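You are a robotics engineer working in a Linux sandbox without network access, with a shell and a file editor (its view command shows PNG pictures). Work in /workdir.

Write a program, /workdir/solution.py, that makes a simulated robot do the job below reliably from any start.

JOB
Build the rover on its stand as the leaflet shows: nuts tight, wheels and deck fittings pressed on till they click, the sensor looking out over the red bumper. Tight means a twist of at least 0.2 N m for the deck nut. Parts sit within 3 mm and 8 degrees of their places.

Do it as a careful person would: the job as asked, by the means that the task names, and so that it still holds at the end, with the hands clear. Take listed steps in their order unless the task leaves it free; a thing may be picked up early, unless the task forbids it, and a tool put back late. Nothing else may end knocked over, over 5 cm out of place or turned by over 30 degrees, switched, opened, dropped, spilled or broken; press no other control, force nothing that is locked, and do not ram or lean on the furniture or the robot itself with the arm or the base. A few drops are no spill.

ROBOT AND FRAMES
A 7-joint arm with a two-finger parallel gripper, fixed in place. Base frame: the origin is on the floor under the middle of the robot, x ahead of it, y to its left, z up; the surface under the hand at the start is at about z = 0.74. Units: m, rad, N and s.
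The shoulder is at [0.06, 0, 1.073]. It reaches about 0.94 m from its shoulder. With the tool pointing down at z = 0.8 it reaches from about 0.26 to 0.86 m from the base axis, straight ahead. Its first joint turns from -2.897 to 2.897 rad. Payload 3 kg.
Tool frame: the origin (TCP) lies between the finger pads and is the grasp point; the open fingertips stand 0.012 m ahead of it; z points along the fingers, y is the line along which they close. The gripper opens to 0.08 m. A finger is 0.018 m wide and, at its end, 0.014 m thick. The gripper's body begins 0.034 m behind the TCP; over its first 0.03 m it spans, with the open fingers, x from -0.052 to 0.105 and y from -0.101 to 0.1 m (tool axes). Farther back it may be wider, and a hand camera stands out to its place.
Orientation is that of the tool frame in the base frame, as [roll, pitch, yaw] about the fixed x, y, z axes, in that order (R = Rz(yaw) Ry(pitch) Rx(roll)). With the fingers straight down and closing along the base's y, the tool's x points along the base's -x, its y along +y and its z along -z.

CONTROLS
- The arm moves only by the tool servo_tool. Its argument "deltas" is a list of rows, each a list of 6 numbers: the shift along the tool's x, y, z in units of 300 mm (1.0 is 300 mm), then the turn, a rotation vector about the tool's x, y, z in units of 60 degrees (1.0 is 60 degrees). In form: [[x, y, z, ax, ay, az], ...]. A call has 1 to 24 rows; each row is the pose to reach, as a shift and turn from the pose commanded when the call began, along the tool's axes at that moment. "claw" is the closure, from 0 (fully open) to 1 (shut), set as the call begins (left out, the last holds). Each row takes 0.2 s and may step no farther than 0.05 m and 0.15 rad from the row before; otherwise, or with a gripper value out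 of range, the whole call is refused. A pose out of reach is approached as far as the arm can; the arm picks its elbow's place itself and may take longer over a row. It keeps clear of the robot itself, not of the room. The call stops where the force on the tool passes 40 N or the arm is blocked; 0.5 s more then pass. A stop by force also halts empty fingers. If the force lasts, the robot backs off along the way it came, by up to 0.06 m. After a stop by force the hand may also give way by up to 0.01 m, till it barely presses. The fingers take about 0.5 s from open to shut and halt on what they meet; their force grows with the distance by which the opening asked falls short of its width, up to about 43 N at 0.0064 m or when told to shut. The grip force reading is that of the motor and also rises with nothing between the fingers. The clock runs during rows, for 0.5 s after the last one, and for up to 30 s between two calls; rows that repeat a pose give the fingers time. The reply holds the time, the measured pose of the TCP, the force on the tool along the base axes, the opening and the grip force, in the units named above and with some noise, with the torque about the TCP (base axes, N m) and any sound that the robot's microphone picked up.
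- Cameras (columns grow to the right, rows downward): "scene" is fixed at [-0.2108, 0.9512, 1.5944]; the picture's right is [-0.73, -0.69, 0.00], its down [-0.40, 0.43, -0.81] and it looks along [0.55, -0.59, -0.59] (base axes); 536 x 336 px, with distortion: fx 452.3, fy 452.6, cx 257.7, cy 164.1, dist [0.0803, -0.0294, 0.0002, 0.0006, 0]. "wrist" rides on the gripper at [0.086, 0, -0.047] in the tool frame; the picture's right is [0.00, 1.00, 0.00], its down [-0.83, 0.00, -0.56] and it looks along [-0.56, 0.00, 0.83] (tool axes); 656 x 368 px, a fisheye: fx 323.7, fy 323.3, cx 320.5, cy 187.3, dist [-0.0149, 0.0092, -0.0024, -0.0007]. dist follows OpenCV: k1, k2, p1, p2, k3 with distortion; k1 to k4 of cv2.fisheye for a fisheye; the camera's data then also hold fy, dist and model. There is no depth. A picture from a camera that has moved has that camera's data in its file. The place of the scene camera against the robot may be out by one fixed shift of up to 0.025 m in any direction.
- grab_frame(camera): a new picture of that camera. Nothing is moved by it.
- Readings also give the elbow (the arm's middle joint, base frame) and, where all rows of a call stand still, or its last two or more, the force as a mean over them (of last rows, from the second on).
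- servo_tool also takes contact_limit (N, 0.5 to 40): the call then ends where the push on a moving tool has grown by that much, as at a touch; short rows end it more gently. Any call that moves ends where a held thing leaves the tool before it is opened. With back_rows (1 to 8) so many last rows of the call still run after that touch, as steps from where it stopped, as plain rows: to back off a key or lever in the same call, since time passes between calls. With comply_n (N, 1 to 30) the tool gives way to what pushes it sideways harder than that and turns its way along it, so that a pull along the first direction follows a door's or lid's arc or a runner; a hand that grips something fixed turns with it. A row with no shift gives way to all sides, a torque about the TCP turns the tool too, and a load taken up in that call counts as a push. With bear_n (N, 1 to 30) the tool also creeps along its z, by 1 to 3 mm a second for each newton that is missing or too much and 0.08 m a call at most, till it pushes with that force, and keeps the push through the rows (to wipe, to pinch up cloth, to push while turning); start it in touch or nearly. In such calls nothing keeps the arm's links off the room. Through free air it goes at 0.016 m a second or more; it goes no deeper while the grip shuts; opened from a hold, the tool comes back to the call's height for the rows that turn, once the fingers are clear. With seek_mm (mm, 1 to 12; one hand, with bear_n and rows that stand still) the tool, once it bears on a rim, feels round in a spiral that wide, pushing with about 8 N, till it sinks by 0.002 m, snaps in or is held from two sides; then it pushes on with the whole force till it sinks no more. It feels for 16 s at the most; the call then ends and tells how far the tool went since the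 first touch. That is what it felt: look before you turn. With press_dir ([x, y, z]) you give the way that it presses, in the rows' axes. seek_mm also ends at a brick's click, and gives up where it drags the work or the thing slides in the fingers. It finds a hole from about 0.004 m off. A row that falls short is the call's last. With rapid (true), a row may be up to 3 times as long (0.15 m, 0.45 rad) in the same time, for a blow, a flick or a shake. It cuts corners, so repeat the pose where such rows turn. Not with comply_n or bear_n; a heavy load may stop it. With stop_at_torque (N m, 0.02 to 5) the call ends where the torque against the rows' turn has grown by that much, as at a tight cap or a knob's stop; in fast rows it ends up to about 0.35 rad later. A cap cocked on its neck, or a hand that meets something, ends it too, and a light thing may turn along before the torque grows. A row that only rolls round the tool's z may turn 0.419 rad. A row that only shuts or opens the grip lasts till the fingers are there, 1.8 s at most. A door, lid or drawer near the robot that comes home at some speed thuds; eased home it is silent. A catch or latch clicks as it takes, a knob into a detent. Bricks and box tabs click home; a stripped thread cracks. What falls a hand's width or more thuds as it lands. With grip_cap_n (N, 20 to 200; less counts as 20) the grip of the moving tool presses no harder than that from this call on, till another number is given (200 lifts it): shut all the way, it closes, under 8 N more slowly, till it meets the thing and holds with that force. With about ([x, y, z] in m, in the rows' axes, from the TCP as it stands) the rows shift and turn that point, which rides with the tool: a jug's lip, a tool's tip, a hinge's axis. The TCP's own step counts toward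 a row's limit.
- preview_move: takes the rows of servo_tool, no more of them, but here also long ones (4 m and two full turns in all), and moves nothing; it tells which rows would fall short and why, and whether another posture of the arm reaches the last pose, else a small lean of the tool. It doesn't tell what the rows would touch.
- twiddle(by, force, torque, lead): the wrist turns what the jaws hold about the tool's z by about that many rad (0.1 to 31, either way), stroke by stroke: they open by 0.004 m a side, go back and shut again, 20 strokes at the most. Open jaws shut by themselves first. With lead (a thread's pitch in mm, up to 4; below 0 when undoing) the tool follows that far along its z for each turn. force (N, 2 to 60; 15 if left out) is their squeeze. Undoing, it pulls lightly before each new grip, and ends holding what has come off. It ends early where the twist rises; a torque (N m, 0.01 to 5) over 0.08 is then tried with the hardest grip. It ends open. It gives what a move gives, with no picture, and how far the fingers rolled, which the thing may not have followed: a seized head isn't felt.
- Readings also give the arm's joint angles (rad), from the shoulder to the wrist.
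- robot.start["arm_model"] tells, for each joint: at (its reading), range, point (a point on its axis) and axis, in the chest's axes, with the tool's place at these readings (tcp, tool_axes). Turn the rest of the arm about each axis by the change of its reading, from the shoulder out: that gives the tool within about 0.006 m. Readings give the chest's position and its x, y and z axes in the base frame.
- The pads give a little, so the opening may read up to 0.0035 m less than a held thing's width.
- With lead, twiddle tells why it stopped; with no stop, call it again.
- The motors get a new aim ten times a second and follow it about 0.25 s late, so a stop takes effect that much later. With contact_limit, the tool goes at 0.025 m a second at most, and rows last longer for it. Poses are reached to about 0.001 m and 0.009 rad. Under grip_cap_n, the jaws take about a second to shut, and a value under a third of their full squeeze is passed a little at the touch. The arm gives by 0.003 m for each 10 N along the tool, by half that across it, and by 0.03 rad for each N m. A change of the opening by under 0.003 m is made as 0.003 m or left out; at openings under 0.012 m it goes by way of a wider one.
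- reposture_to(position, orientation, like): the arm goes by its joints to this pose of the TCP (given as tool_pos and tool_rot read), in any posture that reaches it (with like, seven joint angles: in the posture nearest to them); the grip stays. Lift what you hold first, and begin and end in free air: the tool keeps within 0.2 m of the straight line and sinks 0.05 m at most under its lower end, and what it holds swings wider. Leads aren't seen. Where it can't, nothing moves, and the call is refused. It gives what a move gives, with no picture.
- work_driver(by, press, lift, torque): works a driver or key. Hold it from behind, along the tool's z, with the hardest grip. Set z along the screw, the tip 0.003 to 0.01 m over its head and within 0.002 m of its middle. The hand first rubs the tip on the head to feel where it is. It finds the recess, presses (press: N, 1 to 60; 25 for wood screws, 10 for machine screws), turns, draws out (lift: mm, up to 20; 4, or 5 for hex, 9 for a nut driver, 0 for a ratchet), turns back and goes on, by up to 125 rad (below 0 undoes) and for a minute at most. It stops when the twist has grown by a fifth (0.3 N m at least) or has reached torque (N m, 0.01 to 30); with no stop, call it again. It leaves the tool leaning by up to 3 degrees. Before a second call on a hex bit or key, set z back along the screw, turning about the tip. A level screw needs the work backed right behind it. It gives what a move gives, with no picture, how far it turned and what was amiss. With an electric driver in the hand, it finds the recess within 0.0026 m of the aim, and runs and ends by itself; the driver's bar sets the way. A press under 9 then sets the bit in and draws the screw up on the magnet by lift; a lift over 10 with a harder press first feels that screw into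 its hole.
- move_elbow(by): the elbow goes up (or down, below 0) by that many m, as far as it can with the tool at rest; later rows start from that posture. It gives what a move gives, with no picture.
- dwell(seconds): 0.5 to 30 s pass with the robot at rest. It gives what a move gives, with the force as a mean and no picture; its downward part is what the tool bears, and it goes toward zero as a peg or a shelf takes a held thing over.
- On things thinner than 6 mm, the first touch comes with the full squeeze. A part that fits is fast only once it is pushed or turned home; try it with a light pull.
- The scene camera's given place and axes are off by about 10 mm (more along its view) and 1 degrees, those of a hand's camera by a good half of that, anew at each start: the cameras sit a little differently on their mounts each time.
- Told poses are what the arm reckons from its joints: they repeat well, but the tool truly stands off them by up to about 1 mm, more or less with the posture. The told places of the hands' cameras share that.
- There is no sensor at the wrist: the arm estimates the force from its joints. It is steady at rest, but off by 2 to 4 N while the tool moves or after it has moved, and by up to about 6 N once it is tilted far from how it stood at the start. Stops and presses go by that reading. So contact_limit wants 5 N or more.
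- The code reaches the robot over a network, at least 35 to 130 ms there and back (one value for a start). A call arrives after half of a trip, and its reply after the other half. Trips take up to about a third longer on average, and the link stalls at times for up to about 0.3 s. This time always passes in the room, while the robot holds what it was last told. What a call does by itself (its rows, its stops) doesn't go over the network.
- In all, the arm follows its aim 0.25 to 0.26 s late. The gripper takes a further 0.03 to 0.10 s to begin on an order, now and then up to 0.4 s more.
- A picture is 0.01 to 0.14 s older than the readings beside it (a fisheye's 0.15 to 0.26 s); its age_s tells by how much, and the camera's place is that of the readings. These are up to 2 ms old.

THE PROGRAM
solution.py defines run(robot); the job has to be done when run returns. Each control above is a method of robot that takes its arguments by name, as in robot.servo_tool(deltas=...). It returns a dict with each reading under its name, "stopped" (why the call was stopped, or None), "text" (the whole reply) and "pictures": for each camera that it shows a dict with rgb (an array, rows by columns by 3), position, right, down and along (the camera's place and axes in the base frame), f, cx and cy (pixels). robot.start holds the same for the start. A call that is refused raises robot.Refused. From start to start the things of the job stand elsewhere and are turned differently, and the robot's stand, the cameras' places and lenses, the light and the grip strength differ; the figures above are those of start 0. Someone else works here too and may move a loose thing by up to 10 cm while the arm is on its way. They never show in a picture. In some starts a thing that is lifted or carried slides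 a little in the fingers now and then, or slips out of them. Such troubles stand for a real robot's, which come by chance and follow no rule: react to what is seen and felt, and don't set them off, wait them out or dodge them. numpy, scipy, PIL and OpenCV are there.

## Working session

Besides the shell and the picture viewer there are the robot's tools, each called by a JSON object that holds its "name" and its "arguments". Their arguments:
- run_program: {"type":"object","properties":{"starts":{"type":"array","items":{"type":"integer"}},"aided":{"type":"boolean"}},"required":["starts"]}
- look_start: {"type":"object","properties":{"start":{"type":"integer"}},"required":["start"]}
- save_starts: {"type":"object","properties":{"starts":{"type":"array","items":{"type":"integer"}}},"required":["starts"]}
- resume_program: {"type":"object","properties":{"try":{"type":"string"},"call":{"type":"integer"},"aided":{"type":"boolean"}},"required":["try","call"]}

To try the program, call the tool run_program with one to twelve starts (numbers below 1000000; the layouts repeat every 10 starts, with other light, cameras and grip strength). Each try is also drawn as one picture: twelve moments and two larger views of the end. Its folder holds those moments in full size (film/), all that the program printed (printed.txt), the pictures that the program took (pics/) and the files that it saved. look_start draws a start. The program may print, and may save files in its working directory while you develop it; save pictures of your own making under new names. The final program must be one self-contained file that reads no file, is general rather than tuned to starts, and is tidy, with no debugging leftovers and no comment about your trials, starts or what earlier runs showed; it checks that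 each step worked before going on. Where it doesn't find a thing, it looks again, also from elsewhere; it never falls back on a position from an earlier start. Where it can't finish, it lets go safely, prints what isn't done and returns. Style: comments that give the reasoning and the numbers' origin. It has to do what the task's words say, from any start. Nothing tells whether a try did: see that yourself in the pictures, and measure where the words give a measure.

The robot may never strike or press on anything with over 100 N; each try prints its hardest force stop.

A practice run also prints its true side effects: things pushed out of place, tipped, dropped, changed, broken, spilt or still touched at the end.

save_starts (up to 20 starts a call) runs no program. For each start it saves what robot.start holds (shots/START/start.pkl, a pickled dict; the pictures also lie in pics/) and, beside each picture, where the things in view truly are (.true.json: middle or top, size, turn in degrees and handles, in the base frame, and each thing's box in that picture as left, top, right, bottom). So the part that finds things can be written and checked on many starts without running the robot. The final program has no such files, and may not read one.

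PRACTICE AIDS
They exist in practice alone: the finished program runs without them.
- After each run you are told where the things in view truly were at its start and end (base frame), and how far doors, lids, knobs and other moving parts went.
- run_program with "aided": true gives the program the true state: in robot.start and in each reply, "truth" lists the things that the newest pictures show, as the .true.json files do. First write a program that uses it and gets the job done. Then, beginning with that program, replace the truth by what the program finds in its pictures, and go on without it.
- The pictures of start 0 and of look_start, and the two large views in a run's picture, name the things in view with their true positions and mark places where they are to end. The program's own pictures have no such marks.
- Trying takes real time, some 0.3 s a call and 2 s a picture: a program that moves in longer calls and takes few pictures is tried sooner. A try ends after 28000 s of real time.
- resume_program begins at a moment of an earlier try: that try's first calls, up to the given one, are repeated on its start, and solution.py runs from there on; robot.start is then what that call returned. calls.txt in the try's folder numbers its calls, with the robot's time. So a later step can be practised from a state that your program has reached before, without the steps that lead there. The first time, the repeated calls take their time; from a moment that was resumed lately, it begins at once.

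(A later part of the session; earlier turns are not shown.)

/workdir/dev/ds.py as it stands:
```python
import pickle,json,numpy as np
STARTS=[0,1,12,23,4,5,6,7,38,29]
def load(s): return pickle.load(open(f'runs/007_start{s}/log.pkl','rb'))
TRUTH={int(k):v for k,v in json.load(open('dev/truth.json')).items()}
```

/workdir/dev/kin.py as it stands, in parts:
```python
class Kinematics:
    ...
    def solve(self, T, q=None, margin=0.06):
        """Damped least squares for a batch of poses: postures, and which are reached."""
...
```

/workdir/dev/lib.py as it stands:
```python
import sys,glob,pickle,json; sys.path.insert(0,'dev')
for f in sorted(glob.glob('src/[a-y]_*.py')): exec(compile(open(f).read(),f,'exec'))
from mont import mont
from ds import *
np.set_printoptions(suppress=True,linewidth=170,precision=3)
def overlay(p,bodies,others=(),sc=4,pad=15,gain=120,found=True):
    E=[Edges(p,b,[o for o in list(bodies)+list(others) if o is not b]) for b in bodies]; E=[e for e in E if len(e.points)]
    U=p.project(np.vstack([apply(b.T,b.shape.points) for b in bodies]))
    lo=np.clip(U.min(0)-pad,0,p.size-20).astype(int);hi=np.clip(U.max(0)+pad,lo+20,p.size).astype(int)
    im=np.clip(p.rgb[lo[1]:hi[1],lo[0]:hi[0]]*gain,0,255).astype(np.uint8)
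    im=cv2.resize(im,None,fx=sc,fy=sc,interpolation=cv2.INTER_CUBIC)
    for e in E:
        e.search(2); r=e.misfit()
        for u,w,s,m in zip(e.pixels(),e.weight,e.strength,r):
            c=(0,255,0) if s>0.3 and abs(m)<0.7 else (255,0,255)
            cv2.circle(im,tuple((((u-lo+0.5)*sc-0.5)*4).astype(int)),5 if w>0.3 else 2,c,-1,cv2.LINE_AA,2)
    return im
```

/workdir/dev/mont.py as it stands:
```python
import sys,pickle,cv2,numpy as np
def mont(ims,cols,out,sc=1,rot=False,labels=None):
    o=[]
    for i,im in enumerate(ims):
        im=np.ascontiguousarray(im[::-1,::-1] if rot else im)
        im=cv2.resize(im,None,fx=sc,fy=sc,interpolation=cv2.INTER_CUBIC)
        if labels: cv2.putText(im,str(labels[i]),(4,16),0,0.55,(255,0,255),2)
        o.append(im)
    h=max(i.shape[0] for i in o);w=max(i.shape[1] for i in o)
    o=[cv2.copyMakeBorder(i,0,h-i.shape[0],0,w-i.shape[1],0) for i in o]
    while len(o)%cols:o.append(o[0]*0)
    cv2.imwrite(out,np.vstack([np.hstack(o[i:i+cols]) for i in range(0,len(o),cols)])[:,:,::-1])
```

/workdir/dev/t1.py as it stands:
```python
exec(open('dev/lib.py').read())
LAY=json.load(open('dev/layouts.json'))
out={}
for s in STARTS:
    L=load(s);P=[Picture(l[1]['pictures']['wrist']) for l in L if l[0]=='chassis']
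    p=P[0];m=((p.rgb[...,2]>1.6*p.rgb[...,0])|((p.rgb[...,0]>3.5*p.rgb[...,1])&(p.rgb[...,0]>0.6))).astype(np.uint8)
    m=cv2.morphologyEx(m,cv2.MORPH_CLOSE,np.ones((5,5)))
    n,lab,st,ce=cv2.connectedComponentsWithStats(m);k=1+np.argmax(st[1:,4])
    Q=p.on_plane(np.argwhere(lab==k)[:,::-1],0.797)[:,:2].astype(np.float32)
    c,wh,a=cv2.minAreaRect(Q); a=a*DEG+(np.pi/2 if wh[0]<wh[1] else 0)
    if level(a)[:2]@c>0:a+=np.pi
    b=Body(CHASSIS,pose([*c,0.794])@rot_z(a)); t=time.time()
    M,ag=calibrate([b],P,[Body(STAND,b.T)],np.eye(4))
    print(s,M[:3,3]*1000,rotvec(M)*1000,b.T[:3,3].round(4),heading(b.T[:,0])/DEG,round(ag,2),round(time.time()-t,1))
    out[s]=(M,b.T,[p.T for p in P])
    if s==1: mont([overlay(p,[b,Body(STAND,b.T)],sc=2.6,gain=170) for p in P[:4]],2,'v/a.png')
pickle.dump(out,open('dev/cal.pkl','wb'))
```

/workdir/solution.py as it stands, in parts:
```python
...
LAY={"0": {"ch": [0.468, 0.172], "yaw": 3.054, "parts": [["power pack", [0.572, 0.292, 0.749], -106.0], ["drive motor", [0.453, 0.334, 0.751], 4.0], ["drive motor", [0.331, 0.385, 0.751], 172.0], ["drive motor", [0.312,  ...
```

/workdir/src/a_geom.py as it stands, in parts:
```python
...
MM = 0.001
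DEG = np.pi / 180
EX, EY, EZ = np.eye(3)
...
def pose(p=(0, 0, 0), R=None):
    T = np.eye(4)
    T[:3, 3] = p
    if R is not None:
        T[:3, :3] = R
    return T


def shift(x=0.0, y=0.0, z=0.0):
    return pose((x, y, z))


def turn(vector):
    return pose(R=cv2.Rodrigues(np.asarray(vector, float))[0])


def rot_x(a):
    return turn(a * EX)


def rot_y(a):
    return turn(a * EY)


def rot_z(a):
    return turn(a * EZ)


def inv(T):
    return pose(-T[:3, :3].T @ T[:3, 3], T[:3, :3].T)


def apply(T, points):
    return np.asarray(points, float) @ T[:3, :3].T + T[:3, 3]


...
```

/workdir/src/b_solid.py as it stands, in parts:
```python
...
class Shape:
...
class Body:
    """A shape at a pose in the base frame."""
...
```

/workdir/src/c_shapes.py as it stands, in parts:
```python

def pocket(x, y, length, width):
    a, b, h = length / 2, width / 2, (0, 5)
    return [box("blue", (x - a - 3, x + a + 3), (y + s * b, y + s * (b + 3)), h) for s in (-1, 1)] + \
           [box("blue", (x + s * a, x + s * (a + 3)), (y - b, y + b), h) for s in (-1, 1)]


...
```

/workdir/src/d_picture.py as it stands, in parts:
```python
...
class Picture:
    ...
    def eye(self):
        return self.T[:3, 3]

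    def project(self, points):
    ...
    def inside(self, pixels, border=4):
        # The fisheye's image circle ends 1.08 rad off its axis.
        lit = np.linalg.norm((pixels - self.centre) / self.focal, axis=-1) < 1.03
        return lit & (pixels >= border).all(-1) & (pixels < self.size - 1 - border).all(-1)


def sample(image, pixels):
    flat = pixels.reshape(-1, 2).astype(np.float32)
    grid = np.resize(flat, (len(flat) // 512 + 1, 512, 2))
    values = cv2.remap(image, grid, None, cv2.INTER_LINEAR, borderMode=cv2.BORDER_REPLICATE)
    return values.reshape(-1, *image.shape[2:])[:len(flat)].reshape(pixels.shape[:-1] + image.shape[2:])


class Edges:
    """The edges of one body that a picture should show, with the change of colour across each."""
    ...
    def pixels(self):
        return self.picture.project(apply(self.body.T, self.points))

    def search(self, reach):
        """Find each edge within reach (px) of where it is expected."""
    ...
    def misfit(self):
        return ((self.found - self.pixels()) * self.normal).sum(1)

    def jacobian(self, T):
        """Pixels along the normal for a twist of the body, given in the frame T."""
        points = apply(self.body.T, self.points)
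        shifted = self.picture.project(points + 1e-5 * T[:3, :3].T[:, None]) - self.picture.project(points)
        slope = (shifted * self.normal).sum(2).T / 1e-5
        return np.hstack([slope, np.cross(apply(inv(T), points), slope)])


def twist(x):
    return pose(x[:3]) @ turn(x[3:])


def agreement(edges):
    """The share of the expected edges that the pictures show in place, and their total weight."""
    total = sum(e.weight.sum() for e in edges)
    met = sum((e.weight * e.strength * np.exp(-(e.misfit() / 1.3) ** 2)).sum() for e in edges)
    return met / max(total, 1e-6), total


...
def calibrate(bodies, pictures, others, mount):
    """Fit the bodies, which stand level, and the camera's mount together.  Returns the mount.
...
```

```bash
cd /workdir && cat dev/e4.py dev/rect.py && python3 -c "
import json
L=json.load(open('dev/layouts.json'))
print(type(L)); 
k=list(L)[0] if isinstance(L,dict) else 0
print(L[k])
T=json.load(open('dev/truth.json'))
print(T['1'])
" && python3 dev/t1.py
```

```text
def run(robot):
    a=Arm(robot)
    tr=[t for t in robot.start['truth']]
    lay=min(LAY.values(),key=lambda l:sum(min(np.linalg.norm(np.subtract(t['centre'],p[1])) for p in l['parts']) for t in tr))
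    c=np.array(lay['ch']+[0.785]); az=heading(c); back=lay['yaw']+np.pi
    t=time.time()
    def look(name,target,dist,az,tilts,roll=0):
        for tl in tilts:
            T=view(target,dist,az,tl*DEG,roll)
            if a.kin.solve([T])[1][0]:
                a.joint(T); a.snap(name); return
        print('none',name)
    for daz in [-44,-22,0,22,44]:
        look('survey',0.62*level(az+daz*DEG)+0.74*EZ,0.38,az+daz*DEG,[15])
    look('chassis',c,0.22,back,[10,20])
    look('chassis',c,0.21,back+60*DEG,[35])
    look('chassis',c,0.21,back+100*DEG,[20])
    look('chassis',c,0.2,back,[45])
    look('chassis',c,0.21,back-60*DEG,[35])
    look('chassis',c,0.21,back-100*DEG,[20])
    for name,p,yaw in sorted(lay['parts'],key=lambda p:heading(p[1])):
        p=np.array(p)
        look(name,p,0.19,heading(p)+0.5,[15,25,35,45])
        if name in('sensor','ctl','rover deck','rover wheel','power pack'): look(name,p,0.19,heading(p)-0.7,[35,45,55])
    a.save(); print(time.time()-t)
import sys; sys.path.insert(0,'dev')
exec(open('src/a_geom.py').read())
from ds import *; from mont import mont
def proj(c,P,E=np.eye(4)):
    C=frame(c['along'],c['right'],c['position'])@E
    q=apply(inv(C),P); r=np.hypot(q[...,0],q[...,1]); t=np.arctan2(r,q[...,2]); k=c['dist']
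    t=t*(1+k[0]*t**2+k[1]*t**4+k[2]*t**6+k[3]*t**8)
    return np.stack([c['cx']+c['f']*t*q[...,0]/r,c['cy']+c['fy']*t*q[...,1]/r],-1)
def rect(c,T,w,h,sc=5,E=np.eye(4),gain=1.0):
    x,y=np.meshgrid(np.arange(-w*sc,w*sc)/sc,-np.arange(-h*sc,h*sc)/sc)
    uv=proj(c,apply(T,np.stack([x,y,0*x],-1)*MM),E).astype(np.float32)
    im=np.clip(cv2.remap(c['rgb'],uv[...,0],uv[...,1],cv2.INTER_CUBIC)*gain,0,255).astype(np.uint8)
    for gx in range(-w//10*10,w,10):
        for gy in range(-h//10*10,h,10): cv2.circle(im,((gx+w)*sc,(h-gy)*sc),2 if gx%50 or gy%50 else 4,(0,255,0),-1)
    return im
if __name__=='__main__':
    L=load(12); ch=[l[1]['pictures']['wrist'] for l in L if l[0]=='chassis']; dk=[l[1]['pictures']['wrist'] for l in L if l[0]=='rover deck']
    T=pose([0.336,0.449,0.799])@rot_z(-135*DEG)
    mont([rect(ch[0],T,110,68,gain=1.5),rect(dk[0],pose([0.455,0.351,0.743])@rot_z(-141*DEG),110,60,gain=1.3)],1,'v/a.png')
    mont([c['rgb'][:,100:540] for c in ch],3,'v/b.png',1.4,True)
<class 'dict'>
{'ch': [0.468, 0.172], 'yaw': 3.054, 'parts': [['power pack', [0.572, 0.292, 0.749], -106.0], ['drive motor', [0.453, 0.334, 0.751], 4.0], ['drive motor', [0.331, 0.385, 0.751], 172.0], ['drive motor', [0.312, 0.313, 0.751], 19.0], ['drive motor', [0.537, 0.397, 0.751], 173.0], ['rover deck', [0.481, -0.001, 0.75], -89.0], ['spacer', [0.448, 0.245, 0.751], -12.0], ['spacer', [0.448, 0.537, 0.751], -49.0], ['rover wheel', [0.524, 0.487, 0.773], 30.0], ['rover wheel', [0.434, -0.176, 0.773], 8.0], ['rover wheel', [0.61, 0.537, 0.773], 30.0], ['rover wheel', [0.533, -0.163, 0.773], 8.0], ['deck nut', [0.549, -0.097, 0.747], -8.0], ['beacon light', [0.29, 0.238, 0.748], 14.0], ['deck nut', [0.451, -0.256, 0.747], -37.0], ['beacon light', [0.456, -0.106, 0.748], -161.0], ['sensor', [0.385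, 0.115, 0.755], 0], ['ctl', [0.56, 0.13, 0.755], 0]]}
[{'name': 'power pack', 'centre': [0.582, 0.344, 0.749], 'size': [0.034, 0.058, 0.019], 'yaw': -161.0, 'tilt': 0, 'foot_top_z': [0.74, 0.759]}, {'name': 'drive motor', 'centre': [0.557, 0.225, 0.751], 'size': [0.062, 0.022, 0.035], 'yaw': 40.0, 'tilt': 90, 'foot_top_z': [0.74, 0.762]}, {'name': 'drive motor', 'centre': [0.314, 0.163, 0.751], 'size': [0.062, 0.022, 0.035], 'yaw': -130.0, 'tilt': 90, 'foot_top_z': [0.74, 0.762]}, {'name': 'drive motor', 'centre': [0.439, 0.157, 0.751], 'size': [0.062, 0.022, 0.035], 'yaw': 31.0, 'tilt': 90, 'foot_top_z': [0.74, 0.762]}, {'name': 'drive motor', 'centre': [0.473, 0.314, 0.751], 'size': [0.062, 0.022, 0.035], 'yaw': -135.0, 'tilt': 90, 'foot_top_z': [0.74, 0.762]}, {'name': 'rover deck', 'centre': [0.795, -0.036, 0.75], 'size': [0.1, 0.192, 0.02], 'yaw': -49.0, 'tilt': 0, 'foot_top_z': [0.74, 0.76]}, {'name': 'spacer', 'centre': [0.625, 0.254, 0.751], 'size': [0.015, 0.014, 0.022], 'yaw': -176.0, 'tilt': 0, 'foot_top_z': [0.74, 0.762]}, {'name': 'spacer', 'centre': [0.497, 0.44, 0.751], 'size': [0.015, 0.014, 0.022], 'yaw': 172.0, 'tilt': 0, 'foot_top_z': [0.74, 0.762]}, {'name': 'rover wheel', 'centre': [0.317, 0.282, 0.773], 'size': [0.056, 0.056, 0.02], 'yaw': 60.0, 'tilt': 90, 'foot_top_z': [0.739, 0.806]}, {'name': 'rover wheel', 'centre': [0.834, -0.151, 0.773], 'size': [0.056, 0.056, 0.02], 'yaw': 50.0, 'tilt': 90, 'foot_top_z': [0.739, 0.806]}, {'name': 'rover wheel', 'centre': [0.366, 0.368, 0.773], 'size': [0.056, 0.056, 0.02], 'yaw': 60.0, 'tilt': 90, 'foot_top_z': [0.739, 0.806]}, {'name': 'rover wheel', 'centre': [0.898, -0.075, 0.773], 'size': [0.056, 0.056, 0.02], 'yaw': 50.0, 'tilt': 90, 'foot_top_z': [0.739, 0.806]}, {'name': 'deck nut', 'centre': [0.723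, 0.088, 0.747], 'size': [0.026, 0.026, 0.014], 'yaw': -68.0, 'tilt': 0, 'foot_top_z': [0.74, 0.754]}, {'name': 'beacon light', 'centre': [0.575, -0.076, 0.748], 'size': [0.016, 0.016, 0.024], 'yaw': 98.0, 'tilt': 90, 'foot_top_z': [0.74, 0.756]}, {'name': 'deck nut', 'centre': [0.647, 0.014, 0.747], 'size': [0.026, 0.026, 0.014], 'yaw': 143.0, 'tilt': 0, 'foot_top_z': [0.74, 0.754]}, {'name': 'beacon light', 'centre': [0.556, -0.023, 0.748], 'size': [0.016, 0.016, 0.024], 'yaw': -130.0, 'tilt': 90, 'foot_top_z': [0.74, 0.756]}]
views [0.07 0.03 0.06 0.11 0.19 0.05]
0 [2.012 0.384 4.672] [-0.854 -3.766 13.492] [0.455 0.181 0.795] 179.62126271576236 0.69 2.2
views [0.04 0.08 0.03 0.17 0.1  0.04]
1 [-4.555 -0.836 -1.074] [-1.33   0.077  0.685] [0.619 0.096 0.795] -134.74798790530622 0.69 2.5
views [0.06 0.01 0.06 0.03 0.17 0.03]
12 [ 1.004 -0.255  7.684] [ 0.275  3.395 -1.899] [0.336 0.448 0.795] -134.75724512075763 0.63 2.2
views [0.04 0.04 0.05 0.14 0.13 0.07]
23 [-3.51  -1.921  7.641] [-1.831 10.108 -5.12 ] [0.406 0.52  0.795] -135.17924459165152 0.67 2.0
views [0.03 0.09 0.04 0.18 0.11 0.06]
4 [ 0.355  4.514 -1.436] [-4.463  0.511 -0.418] [0.406 0.449 0.796] -135.14219064997138 0.69 2.2
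views [0.09 0.05 0.06 0.15 0.25 0.06]
5 [-0.317 -1.109  0.015] [5.607 3.732 6.241] [0.335 0.519 0.795] -135.13422989620238 0.7 1.8
views [0.13 0.06 0.05 0.16 0.32 0.02]
6 [-1.494  3.973  3.003] [ 0.497 16.35  19.219] [0.408 0.447 0.793] -135.17818570362516 0.46 2.2
views [0.04 0.04 0.04 0.11 0.11 0.05]
7 [4.162 5.16  2.182] [ 8.728  0.273 -2.026] [0.476 0.519 0.795] -135.29368139813818 0.68 2.1
views [0.05 0.05 0.06 0.15 0.18 0.05]
38 [-4.773  0.092 -5.841] [-0.182  2.159 -1.179] [0.406 0.52  0.795] -135.38248937654234 0.7 1.6
views [0.06 0.04 0.05 0.15 0.19 0.04]
29 [-0.162 -3.734 -0.145] [4.46  6.664 2.483] [0.478 0.449 0.795] -134.84158720515077 0.7 2.0
```

View /workdir/start0/pics/000_wrist.png

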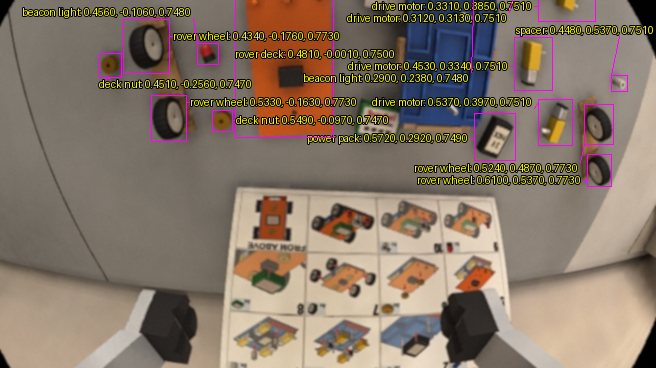

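View /workdir/v/a.png

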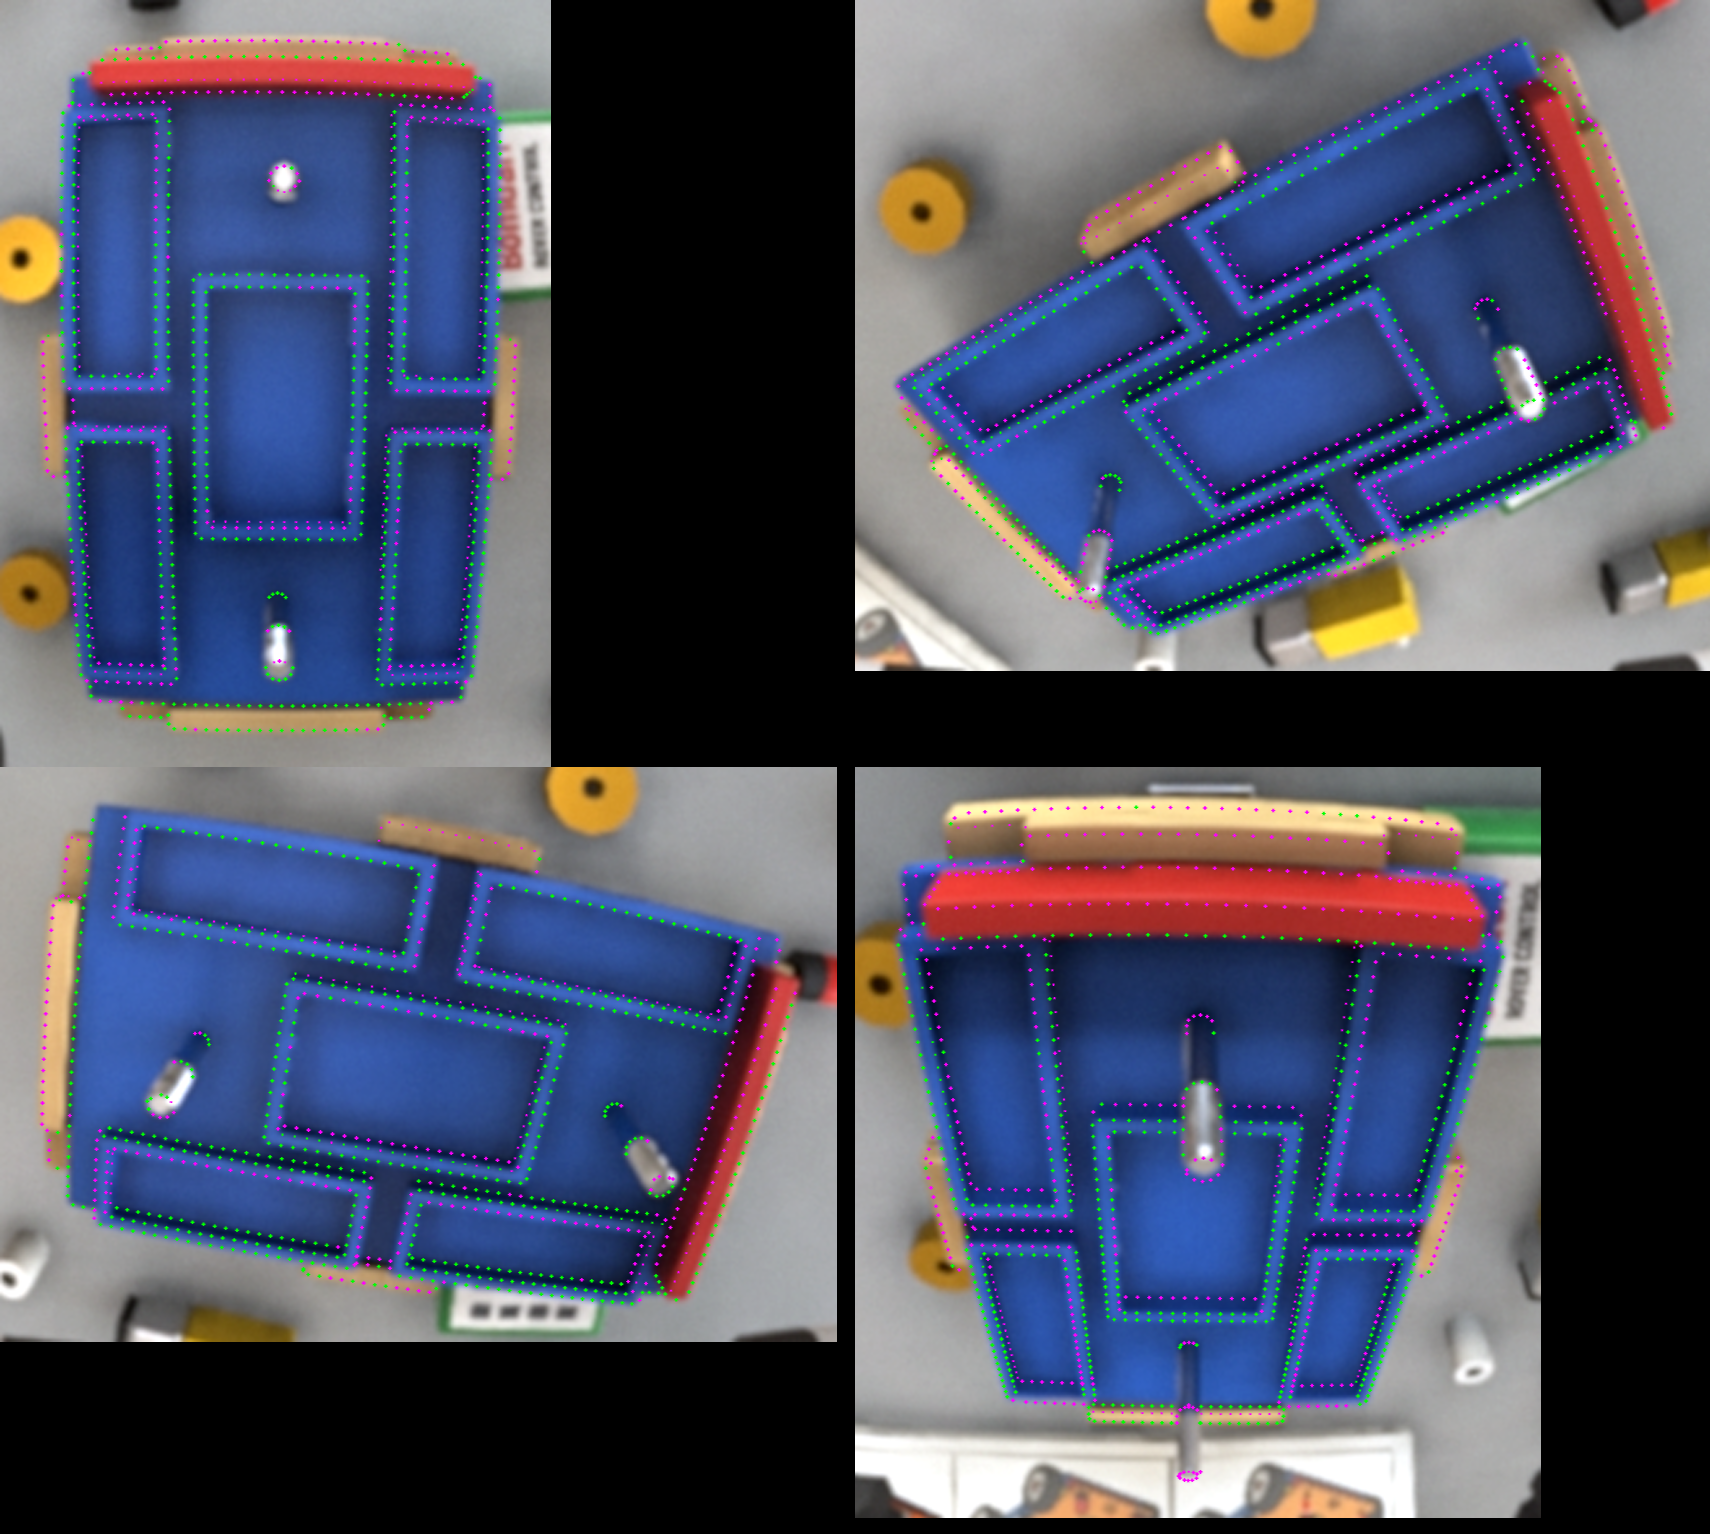

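```bash
cd /workdir && sed -i "/print('views'/d" src/d_picture.py && cat > dev/pfit.py <<'EOF'
exec(open('dev/lib.py').read())
def pfit(make,P0,items,free=None,reaches=(4,3,2,2),mount=False,bias=True,lin=1.0,verbose=True):
    """items: list of dict(T,pics,others(fn or list),slack). Joint fit of params, poses, (mounts)."""
    P=dict(P0); names=[k for k in P if free is None or k in free]; n=len(names); beta=0
    for it in items: it['x']=np.zeros(12); it['home']=it['T'].copy(); it['pT']=[p.T.copy() for p in it['pics']]
    for reach in reaches:
        S=make(P); E=[]
        for k,it in enumerate(items):
            b=Body(S,it['T']); it['b']=b
            for p in it['pics']:
                e=Edges(p,b,it.get('others',[]))
                if len(e.points):
                    e.search(reach)
                    e.loc=np.array([apply(inv(S.solids[s].T),q)/S.solids[s].half for q,s in zip(e.points,e.solid)])
                    a,c=sample(p.rgb,e.found-2*e.normal),sample(p.rgb,e.found+2*e.normal)
                    d=c-a; e.con=(d*d*(c-a)/(c+a+1e-3)).sum(1)/((d*d).sum(1)+1e-6)
                    E.append((k,e))
        def pts(S,e):
            T=np.array([s.T for s in S.solids])[e.solid];h=np.array([s.half for s in S.solids])[e.solid]
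            return np.einsum('nij,nj->ni',T[:,:3,:3],e.loc*h)+T[:,:3,3]
        for _ in range(2):
            S=make(P); Sd=[make({**P,k:P[k]+0.05}) for k in names]
            N=n+1+12*len(items);H=np.zeros((N,N));g=np.zeros(N)
            H[:n,:n]=np.eye(n)/3**2; g[:n]=-np.array([P[k]-P0[k] for k in names])/9; H[n,n]=1 if bias else 1e9
            for k,it in enumerate(items):
                sl=np.r_[it['slack'],([8*MM]*3+[DEG]*3) if mount else [1e-7]*6]; i=n+1+12*k+np.arange(12)
                H[i,i]+=1/sl**2; g[i]-=it['x']/sl**2
            for k,e in E:
                e.points=pts(S,e); r=e.misfit()-beta*e.con; u=e.pixels()
                Jp=[((e.picture.project(apply(e.body.T,pts(s,e)))-u)*e.normal).sum(1)/0.05 for s in Sd]
                J=np.c_[np.array(Jp).T.reshape(len(r),n),e.con,e.jacobian(pose(e.body.T[:3,3])),-e.jacobian(e.picture.T)]
                w=e.weight*e.strength/(1+(r/(0.3*reach))**2)**2
                i=np.r_[0:n+1,n+1+12*k+np.arange(12)]
                H[np.ix_(i,i)]+=J.T@(w[:,None]*J); g[i]+=J.T@(w*r)
            d=np.linalg.solve(H,g)
            for k,v in zip(names,d):P[k]+=v
            beta+=d[n]
            for k,it in enumerate(items):
                it['x']+=d[n+1+12*k:n+13+12*k];x=it['x']
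                it['T']=it['b'].T=pose(it['home'][:3,3]+x[:3],turn(x[3:6])[:3,:3]@it['home'][:3,:3])
                for p,T in zip(it['pics'],it['pT']):p.T=T@twist(x[6:])
    sd=np.sqrt(np.diag(np.linalg.inv(H)))
    if verbose:
        print(' '.join(f'{k}={P[k]:.2f}'+('?' if s>0.3 else '') for k,s in zip(names,sd)),'beta',round(beta,2))
        print('agree',[round(agreement([e for j,e in E if j==k])[0],2) for k in range(len(items))])
    return P
EOF
cat > dev/t2.py <<'EOF'
exec(open('dev/pfit.py').read())
def pk(x,y,a,b,wa,wb,h):
    h=(0,h)
    return [box("blue",(x-a-wa,x+a+wa),(y+s*b,y+s*(b+wb)),h) for s in(-1,1)]+[box("blue",(x+s*a,x+s*(a+wa)),(y-b,y+b),h) for s in(-1,1)]
def make(P):
    g=type('o',(),P)
    return Shape(box("blue",g.L,g.W,(-g.t,0)),box("red",(g.b0,g.b1),g.bw,(0,g.bh),1),
      *pk(0,0,g.pa,g.pb,g.w,g.w,g.ph),*[w for sx,sy in CORNERS for w in pk(g.mx*sx,g.my*sy,g.ma,g.mb,g.w2,g.w3,g.mh)],
      *[rod("blue",g.r0,EZ,(0,g.s0),(g.sx*s,0,0)) for s in(1,-1)],*[rod("steel",g.r1,EZ,(g.s0,g.s1),(g.sx*s,0,0),2) for s in(1,-1)],
      box("wood",g.wl,g.ww,(-g.wt,-g.t)),box("wood",g.tw,g.tl,(-g.wt,-g.t)),
      *[box("wood",(g.l0*s,g.wl*s),g.lw,(-g.t,g.lh)) for s in(1,-1)],*[box("wood",g.tw,(g.l1*s,g.tl*s),(-g.t,g.lh2)) for s in(1,-1)])
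P0=dict(L=84,W=53,t=4,b0=78,b1=84,bw=45,bh=14,pa=29.8,pb=17.8,w=3,w2=3,w3=3,ph=5,mx=39,my=40,ma=31.8,mb=10.1,mh=5,r0=2.5,r1=3,s0=20,s1=39,sx=52,wl=91,ww=44,wt=12,tw=18,tl=60,l0=85,lw=30,lh=1,l1=54,lh2=1)
cal=pickle.load(open('dev/cal.pkl','rb'));items=[]
for s in STARTS:
    if s==6:continue
    P=[Picture(l[1]['pictures']['wrist']) for l in load(s) if l[0]=='chassis']
    for p in P:p.T=p.told@cal[s][0]
    items.append(dict(T=cal[s][1],pics=P,slack=[1,1,1,1e-6,1e-6,1]))
P=pfit(make,P0,items,mount=True,reaches=(4,3,3,2,2))
print([round(it['T'][2,3],4) for it in items])
it=items[1]
mont([overlay(p,[it['b']],sc=2.6,gain=170) for p in it['pics'][:4]],2,'v/a.png')
EOF
time python3 dev/t2.py
```

```text
L=84.77 W=53.24 t=4.21 b0=77.94 b1=84.93 bw=45.46 bh=14.41 pa=29.66 pb=17.57 w=3.16 w2=3.16 w3=3.14 ph=6.22 mx=39.45 my=40.47 ma=31.69 mb=9.96 mh=6.23 r0=2.86 r1=3.17 s0=22.39 s1=39.86 sx=52.63 wl=92.94 ww=45.32 wt=9.23 tw=18.00 tl=60.59 l0=85.79 lw=30.13 lh=1.72 l1=54.69 lh2=1.81 beta -0.42
agree [np.float64(0.83), np.float64(0.81), np.float64(0.77), np.float64(0.85), np.float64(0.85), np.float64(0.86), np.float64(0.84), np.float64(0.85), np.float64(0.85)]
[np.float64(0.7942), np.float64(0.7944), np.float64(0.7942), np.float64(0.7941), np.float64(0.7948), np.float64(0.7944), np.float64(0.7946), np.float64(0.7948), np.float64(0.7948)]
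real	0m45.471s
user	0m57.101s
sys	0m0.840s
```

```bash
cd /workdir && python3 - <<'EOF'
import re
s=open('dev/t2.py').read()
s=s.replace("if l[0]=='chassis']","if l[0] in('chassis','survey')]")
s=s.replace("P0=dict(L=84,W=53,t=4,b0=78,b1=84,bw=45,bh=14,pa=29.8,pb=17.8,w=3,w2=3,w3=3,ph=5,mx=39,my=40,ma=31.8,mb=10.1,mh=5,r0=2.5,r1=3,s0=20,s1=39,sx=52,wl=91,ww=44,wt=12,tw=18,tl=60,l0=85,lw=30,lh=1,l1=54,lh2=1)",
"P0=dict(L=84,W=53,t=4,b0=77.3,b1=84,bw=45,bh=14,pa=29.5,pb=17.5,w=3,w2=3,w3=3,ph=6,mx=39,my=40,ma=31.5,mb=9.9,mh=6,r0=2.8,r1=3,s0=22,s1=39.5,sx=52,wl=92,ww=45,wt=10,tw=18,tl=60,l0=85,lw=30,lh=1.7,l1=54,lh2=1.7)")
s=s.replace("reaches=(4,3,3,2,2)","reaches=(3,2,2)").replace("it['pics'][:4]","it['pics'][5:9]")
s+="\nfor it in items: print(it['x'][6:]*1000)\n"
open('dev/t2.py','w').write(s)
EOF
time python3 dev/t2.py
```

```text
L=83.85 W=52.66 t=3.99 b0=77.08 b1=84.01 bw=44.94 bh=14.27 pa=29.32 pb=17.36 w=3.17 w2=3.19 w3=3.13 ph=6.16 mx=39.02 my=40.03 ma=31.32 mb=9.84 mh=6.16 r0=2.75 r1=3.13 s0=22.21 s1=39.46 sx=52.05 wl=91.94 ww=44.75 wt=8.87 tw=17.79 tl=59.96 l0=84.99 lw=29.79 lh=1.69 l1=54.03 lh2=1.81 beta -0.38
agree [np.float64(0.84), np.float64(0.81), np.float64(0.77), np.float64(0.85), np.float64(0.84), np.float64(0.86), np.float64(0.82), np.float64(0.84), np.float64(0.84)]
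[np.float64(0.7941), np.float64(0.7944), np.float64(0.7941), np.float64(0.794), np.float64(0.7948), np.float64(0.7943), np.float64(0.7946), np.float64(0.7948), np.float64(0.7947)]
[-0.789  0.041  0.444 -0.096  4.01  -5.718]
[ 0.87   0.636  0.508  2.501 -4.083  3.04 ]
[ 0.52   0.002  0.442 -1.013 -2.594  4.356]
[-0.209 -0.297  0.484 -1.811  0.794 -2.36 ]
[-0.525  0.43   1.134  2.784  2.646 -2.246]
[ 0.062  0.039  0.287 -0.782 -0.062 -1.743]
[-0.231  0.732  0.13   3.01   1.065 -4.173]
[-0.878  0.204  0.236 -0.214  4.107 -6.576]
[ 0.665  0.88   0.055  3.616 -3.166  2.692]
real	0m46.028s
user	0m55.113s
sys	0m3.552s
```

```bash
cd /workdir && python3 - <<'EOF'
s=open('src/c_shapes.py').read()
a=s.index('def pocket'); b=s.index('DECK =')
s=s[:a]+'''def pocket(x, y, a, b):
    """Walls 3 mm thick and 6 mm high round a floor of 2a by 2b."""
    return [box("blue", (x - a - 3.1, x + a + 3.1), (y + s * b, y + s * (b + 3.1)), (0, 6.1)) for s in (-1, 1)] + \\
           [box("blue", (x + s * a, x + s * (a + 3.1)), (y - b, y + b), (0, 6.1)) for s in (-1, 1)]


CORNERS = list(itertools.product((1, -1), (1, -1)))
CHASSIS = Shape(
    box("blue", 83.9, 52.8, (-4, 0)),
    box("red", (77, 84), 45, (0, 14.2), 1),
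    *pocket(0, 0, 29.35, 17.35),
    *[wall for sx, sy in CORNERS for wall in pocket(39 * sx, 40 * sy, 31.35, 9.85)],
    *[rod("blue", 2.7, EZ, (0, 22), (52 * s, 0, 0)) for s in (1, -1)],
    *[rod("steel", 3.1, EZ, (22, 39.6), (52 * s, 0, 0), 2) for s in (1, -1)],
    box("wood", 92, 45, (-9, -4)),
    box("wood", 18, 60, (-9, -4)),
    *[box("wood", (85 * s, 92 * s), 30, (-4, 1.8)) for s in (1, -1)],
    *[box("wood", 18, (54 * s, 60 * s), (-4, 1.8)) for s in (1, -1)])
STAND = Shape(box("wood", 70, 30, (-54, -9)))
'''+s[b:]
open('src/c_shapes.py','w').write(s)
s=open('dev/t1.py').read()
s=s.replace("    print(s,M","    P+=[Picture(l[1]['pictures']['wrist']) for l in L if l[0]=='survey']\n    for p in P:p.T=p.told@M\n    M,ag=calibrate([b],P,[Body(STAND,b.T)],M)\n    print(s,M")
open('dev/t1.py','w').write(s)
EOF
python3 dev/t1.py
cat > dev/t3.py <<'EOF'
exec(open('dev/lib.py').read())
cal=pickle.load(open('dev/cal.pkl','rb'))
ims=[]
for name in sys.argv[1].split(','):
  n=0
  for s in [1,5,7,0,6,29]:
    for l in load(s):
        if l[0]==name and n<int(sys.argv[2]):
            im=l[1]['pictures']['wrist']['rgb']; h=int(sys.argv[3])
            ims.append(np.clip(im[187-h:187+h,320-h:320+h]*1.25,0,255).astype(np.uint8)); n+=1
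mont(ims,6,'v/a.png',140/h,True)
EOF
python3 dev/t3.py "drive motor,sensor,beacon light,ctl" 6 70
```

```text
0 [1.209 0.662 4.649] [-0.666  0.224  7.634] [0.455 0.181 0.794] -179.99226910269945 0.85 6.4
1 [-3.607 -0.478 -0.412] [ 0.333 -4.423  3.833] [0.619 0.096 0.794] -135.00384345462533 0.81 7.6
12 [ 1.709 -0.049  7.758] [-0.325  0.018  2.755] [0.336 0.448 0.794] -135.04458869412687 0.77 7.1
23 [-3.627 -2.056  7.883] [-3.523 10.502 -7.316] [0.406 0.52  0.794] -135.0421520190893 0.85 8.4
4 [-0.061  4.737 -0.309] [-2.122  2.683 -2.41 ] [0.406 0.449 0.795] -134.9883833031215 0.84 7.5
5 [-0.355 -0.843 -0.028] [5.164 3.94  4.571] [0.335 0.519 0.795] -135.02894187491486 0.87 7.6
6 [-0.288  6.891  2.337] [ 3.024 17.349 16.123] [0.407 0.449 0.794] -134.9884665674938 0.86 7.0
7 [4.079 5.643 2.357] [10.856  0.84  -6.074] [0.476 0.519 0.795] -135.03683495743394 0.83 6.2
38 [-5.53   0.289 -5.545] [-0.368  5.801 -7.355] [0.407 0.52  0.795] -134.98160027630672 0.85 6.7
29 [ 0.476 -2.813 -0.242] [8.263 3.429 5.34 ] [0.478 0.449 0.795] -135.05091238983823 0.85 6.3
```

View /workdir/v/a.png

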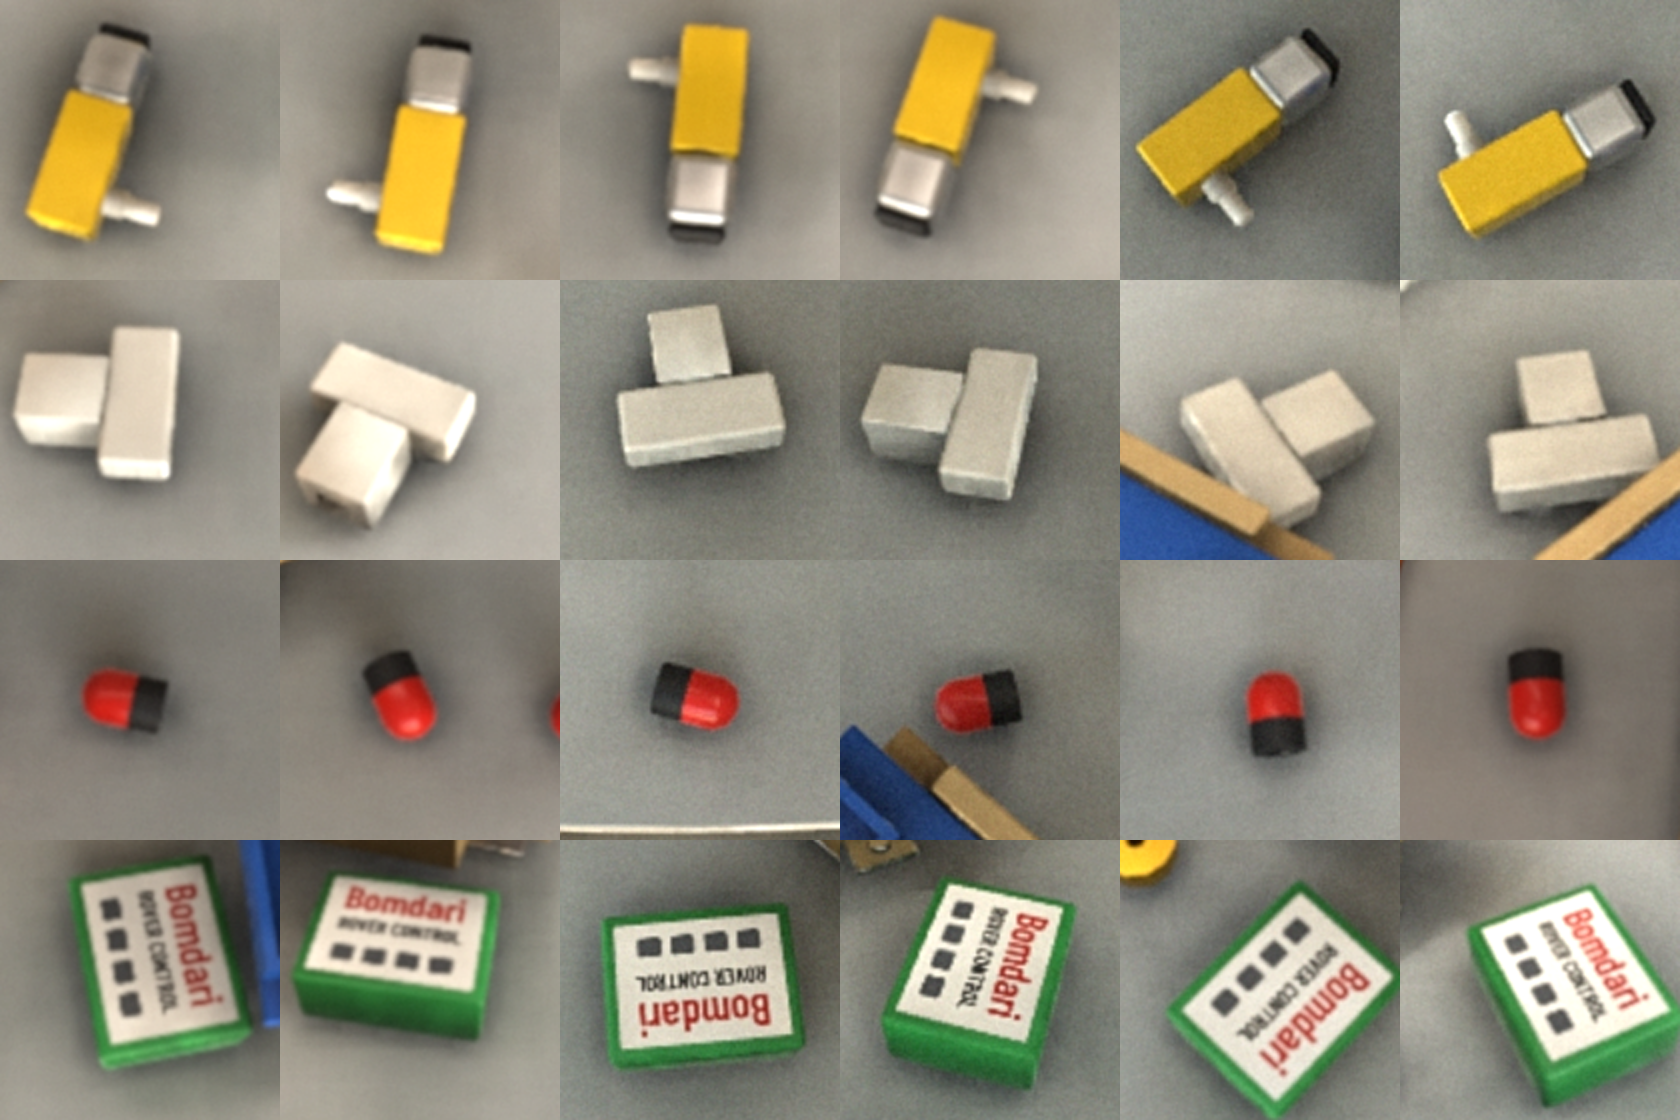

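```bash
cd /workdir && cat > dev/t4.py <<'EOF'
exec(open('dev/pfit.py').read())
cal=pickle.load(open('dev/cal.pkl','rb'));LAY=json.load(open('dev/layouts.json'))
def inits(name,c,yaw):
    B=pose(c)@rot_z(yaw*DEG)
    if name=='power pack': return PACK,[B@rot_z(np.pi/2)]
    if name=='drive motor': return MOTOR,[B@rot_z(a)@rot_x(b)@shift(y=-8*MM) for a in(0,np.pi) for b in(0,np.pi)]
    if name=='rover deck': return DECK,[B@rot_z(a)@shift(x=-12*MM,z=-10*MM) for a in(np.pi/2,-np.pi/2)]
    if name=='spacer': return SPACER,[B]
    if name=='deck nut': return NUT,[B]
    if name=='rover wheel': return WHEEL,[B@rot_x(a) for a in(np.pi/2,-np.pi/2)]
    if name=='beacon light': return BEACON,[B@rot_y(np.pi/2)@shift(z=-12*MM)]
    if name=='ctl': return CONTROL,[pose([*c[:2],0.751])@rot_z(a*DEG) for a in range(0,180,15)]
    if name=='sensor': return SENSOR,[pose([*c[:2],0.751])@rot_z(a*DEG)@rot_y(86*DEG)@shift(z=-24*MM) for a in range(0,360,15)]
out={}
for s in STARTS:
    L=load(s);P=[Picture(l[1]['pictures']['wrist']) for l in L]
    for p in P:p.T=p.told@cal[s][0]
    O=[Body(CHASSIS,cal[s][1])]
    parts=[(t['name'],t['centre'],t['yaw']) for t in TRUTH[s]]+[p for p in LAY[str(s%10)]['parts'] if p[0] in('sensor','ctl')]
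    for name,c,yaw in parts:
        r=inits(name,c,yaw)
        if r is None: continue
        S,Ts=r; c=np.array(c)
        idx=sorted([i for i,p in enumerate(P) if p.inside(p.project(c),40) and p.project(c)[1]<270],key=lambda i:np.linalg.norm(P[i].eye-c))[:5]
        best=None
        for T in Ts:
            b=Body(S,T);big=name in('ctl','sensor')
            a,w=fit(b,[P[i] for i in idx[:2]],O,np.array([.01,.01,1e-5,1e-5,1e-5,0.3]),reaches=(16,12,8,4,2) if big else (4,3,2))
            if best is None or a>best[0]:best=(a,b.T)
        out.setdefault(name,[]).append((s,idx,best[1],best[0],c))
pickle.dump(out,open('dev/parts.pkl','wb'))
for k,v in out.items():print(k,[round(float(x[3]),2) for x in v])
EOF
time python3 dev/t4.py
```

```text
power pack [0.77, 0.71, 0.82, 0.9, 0.75, 0.53, 0.9, 0.79, 0.76, 0.78]
drive motor [0.63, 0.66, 0.57, 0.63, 0.62, 0.7, 0.61, 0.67, 0.6, 0.64, 0.66, 0.64, 0.7, 0.65, 0.58, 0.66, 0.65, 0.7, 0.61, 0.63, 0.68, 0.65, 0.63, 0.63, 0.66, 0.6, 0.69, 0.61, 0.51, 0.66, 0.71, 0.73, 0.74, 0.71, 0.7, 0.58, 0.73, 0.59, 0.64, 0.64]
rover deck [0.68, 0.81, 0.65, 0.71, 0.67, 0.75, 0.77, 0.65, 0.71, 0.71]
spacer [0.68, 0.72, 0.7, 0.7, 0.63, 0.65, 0.66, 0.76, 0.65, 0.65, 0.73, 0.72, 0.78, 0.69, 0.64, 0.7, 0.72, 0.79, 0.7, 0.65]
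rover wheel [0.82, 0.69, 0.8, 0.83, 0.73, 0.7, 0.74, 0.64, 0.79, 0.7, 0.84, 0.8, 0.8, 0.94, 0.85, 0.82, 0.84, 0.71, 0.84, 0.75, 0.79, 0.81, 0.8, 0.76, 0.88, 0.71, 0.89, 0.94, 0.76, 0.69, 0.71, 0.7, 0.88, 0.82, 0.81, 0.76, 0.72, 0.67, 0.82, 0.62]
deck nut [0.76, 0.75, 0.72, 0.76, 0.69, 0.73, 0.72, 0.8, 0.78, 0.73, 0.72, 0.75, 0.74, 0.74, 0.72, 0.75, 0.78, 0.73, 0.68, 0.66]
beacon light [0.85, 0.93, 0.93, 0.91, 0.8, 0.9, 0.96, 0.94, 0.93, 0.93, 0.88, 0.92, 0.93, 0.91, 0.0, 0.92, 0.93, 0.92, 0.93, 0.9]
sensor [0.33, 0.55, 0.44, 0.62, 0.29, 0.57, 0.36, 0.5, 0.25, 0.47]
ctl [0.39, 0.31, 0.76, 0.51, 0.18, 0.83, 0.49, 0.83, 0.47, 0.8]
real	0m42.991s
user	0m41.003s
sys	0m1.918s
```

```bash
cd /workdir && python3 dev/t3.py "rover wheel,spacer,deck nut,power pack" 6 80
```

```text
(no output)
```

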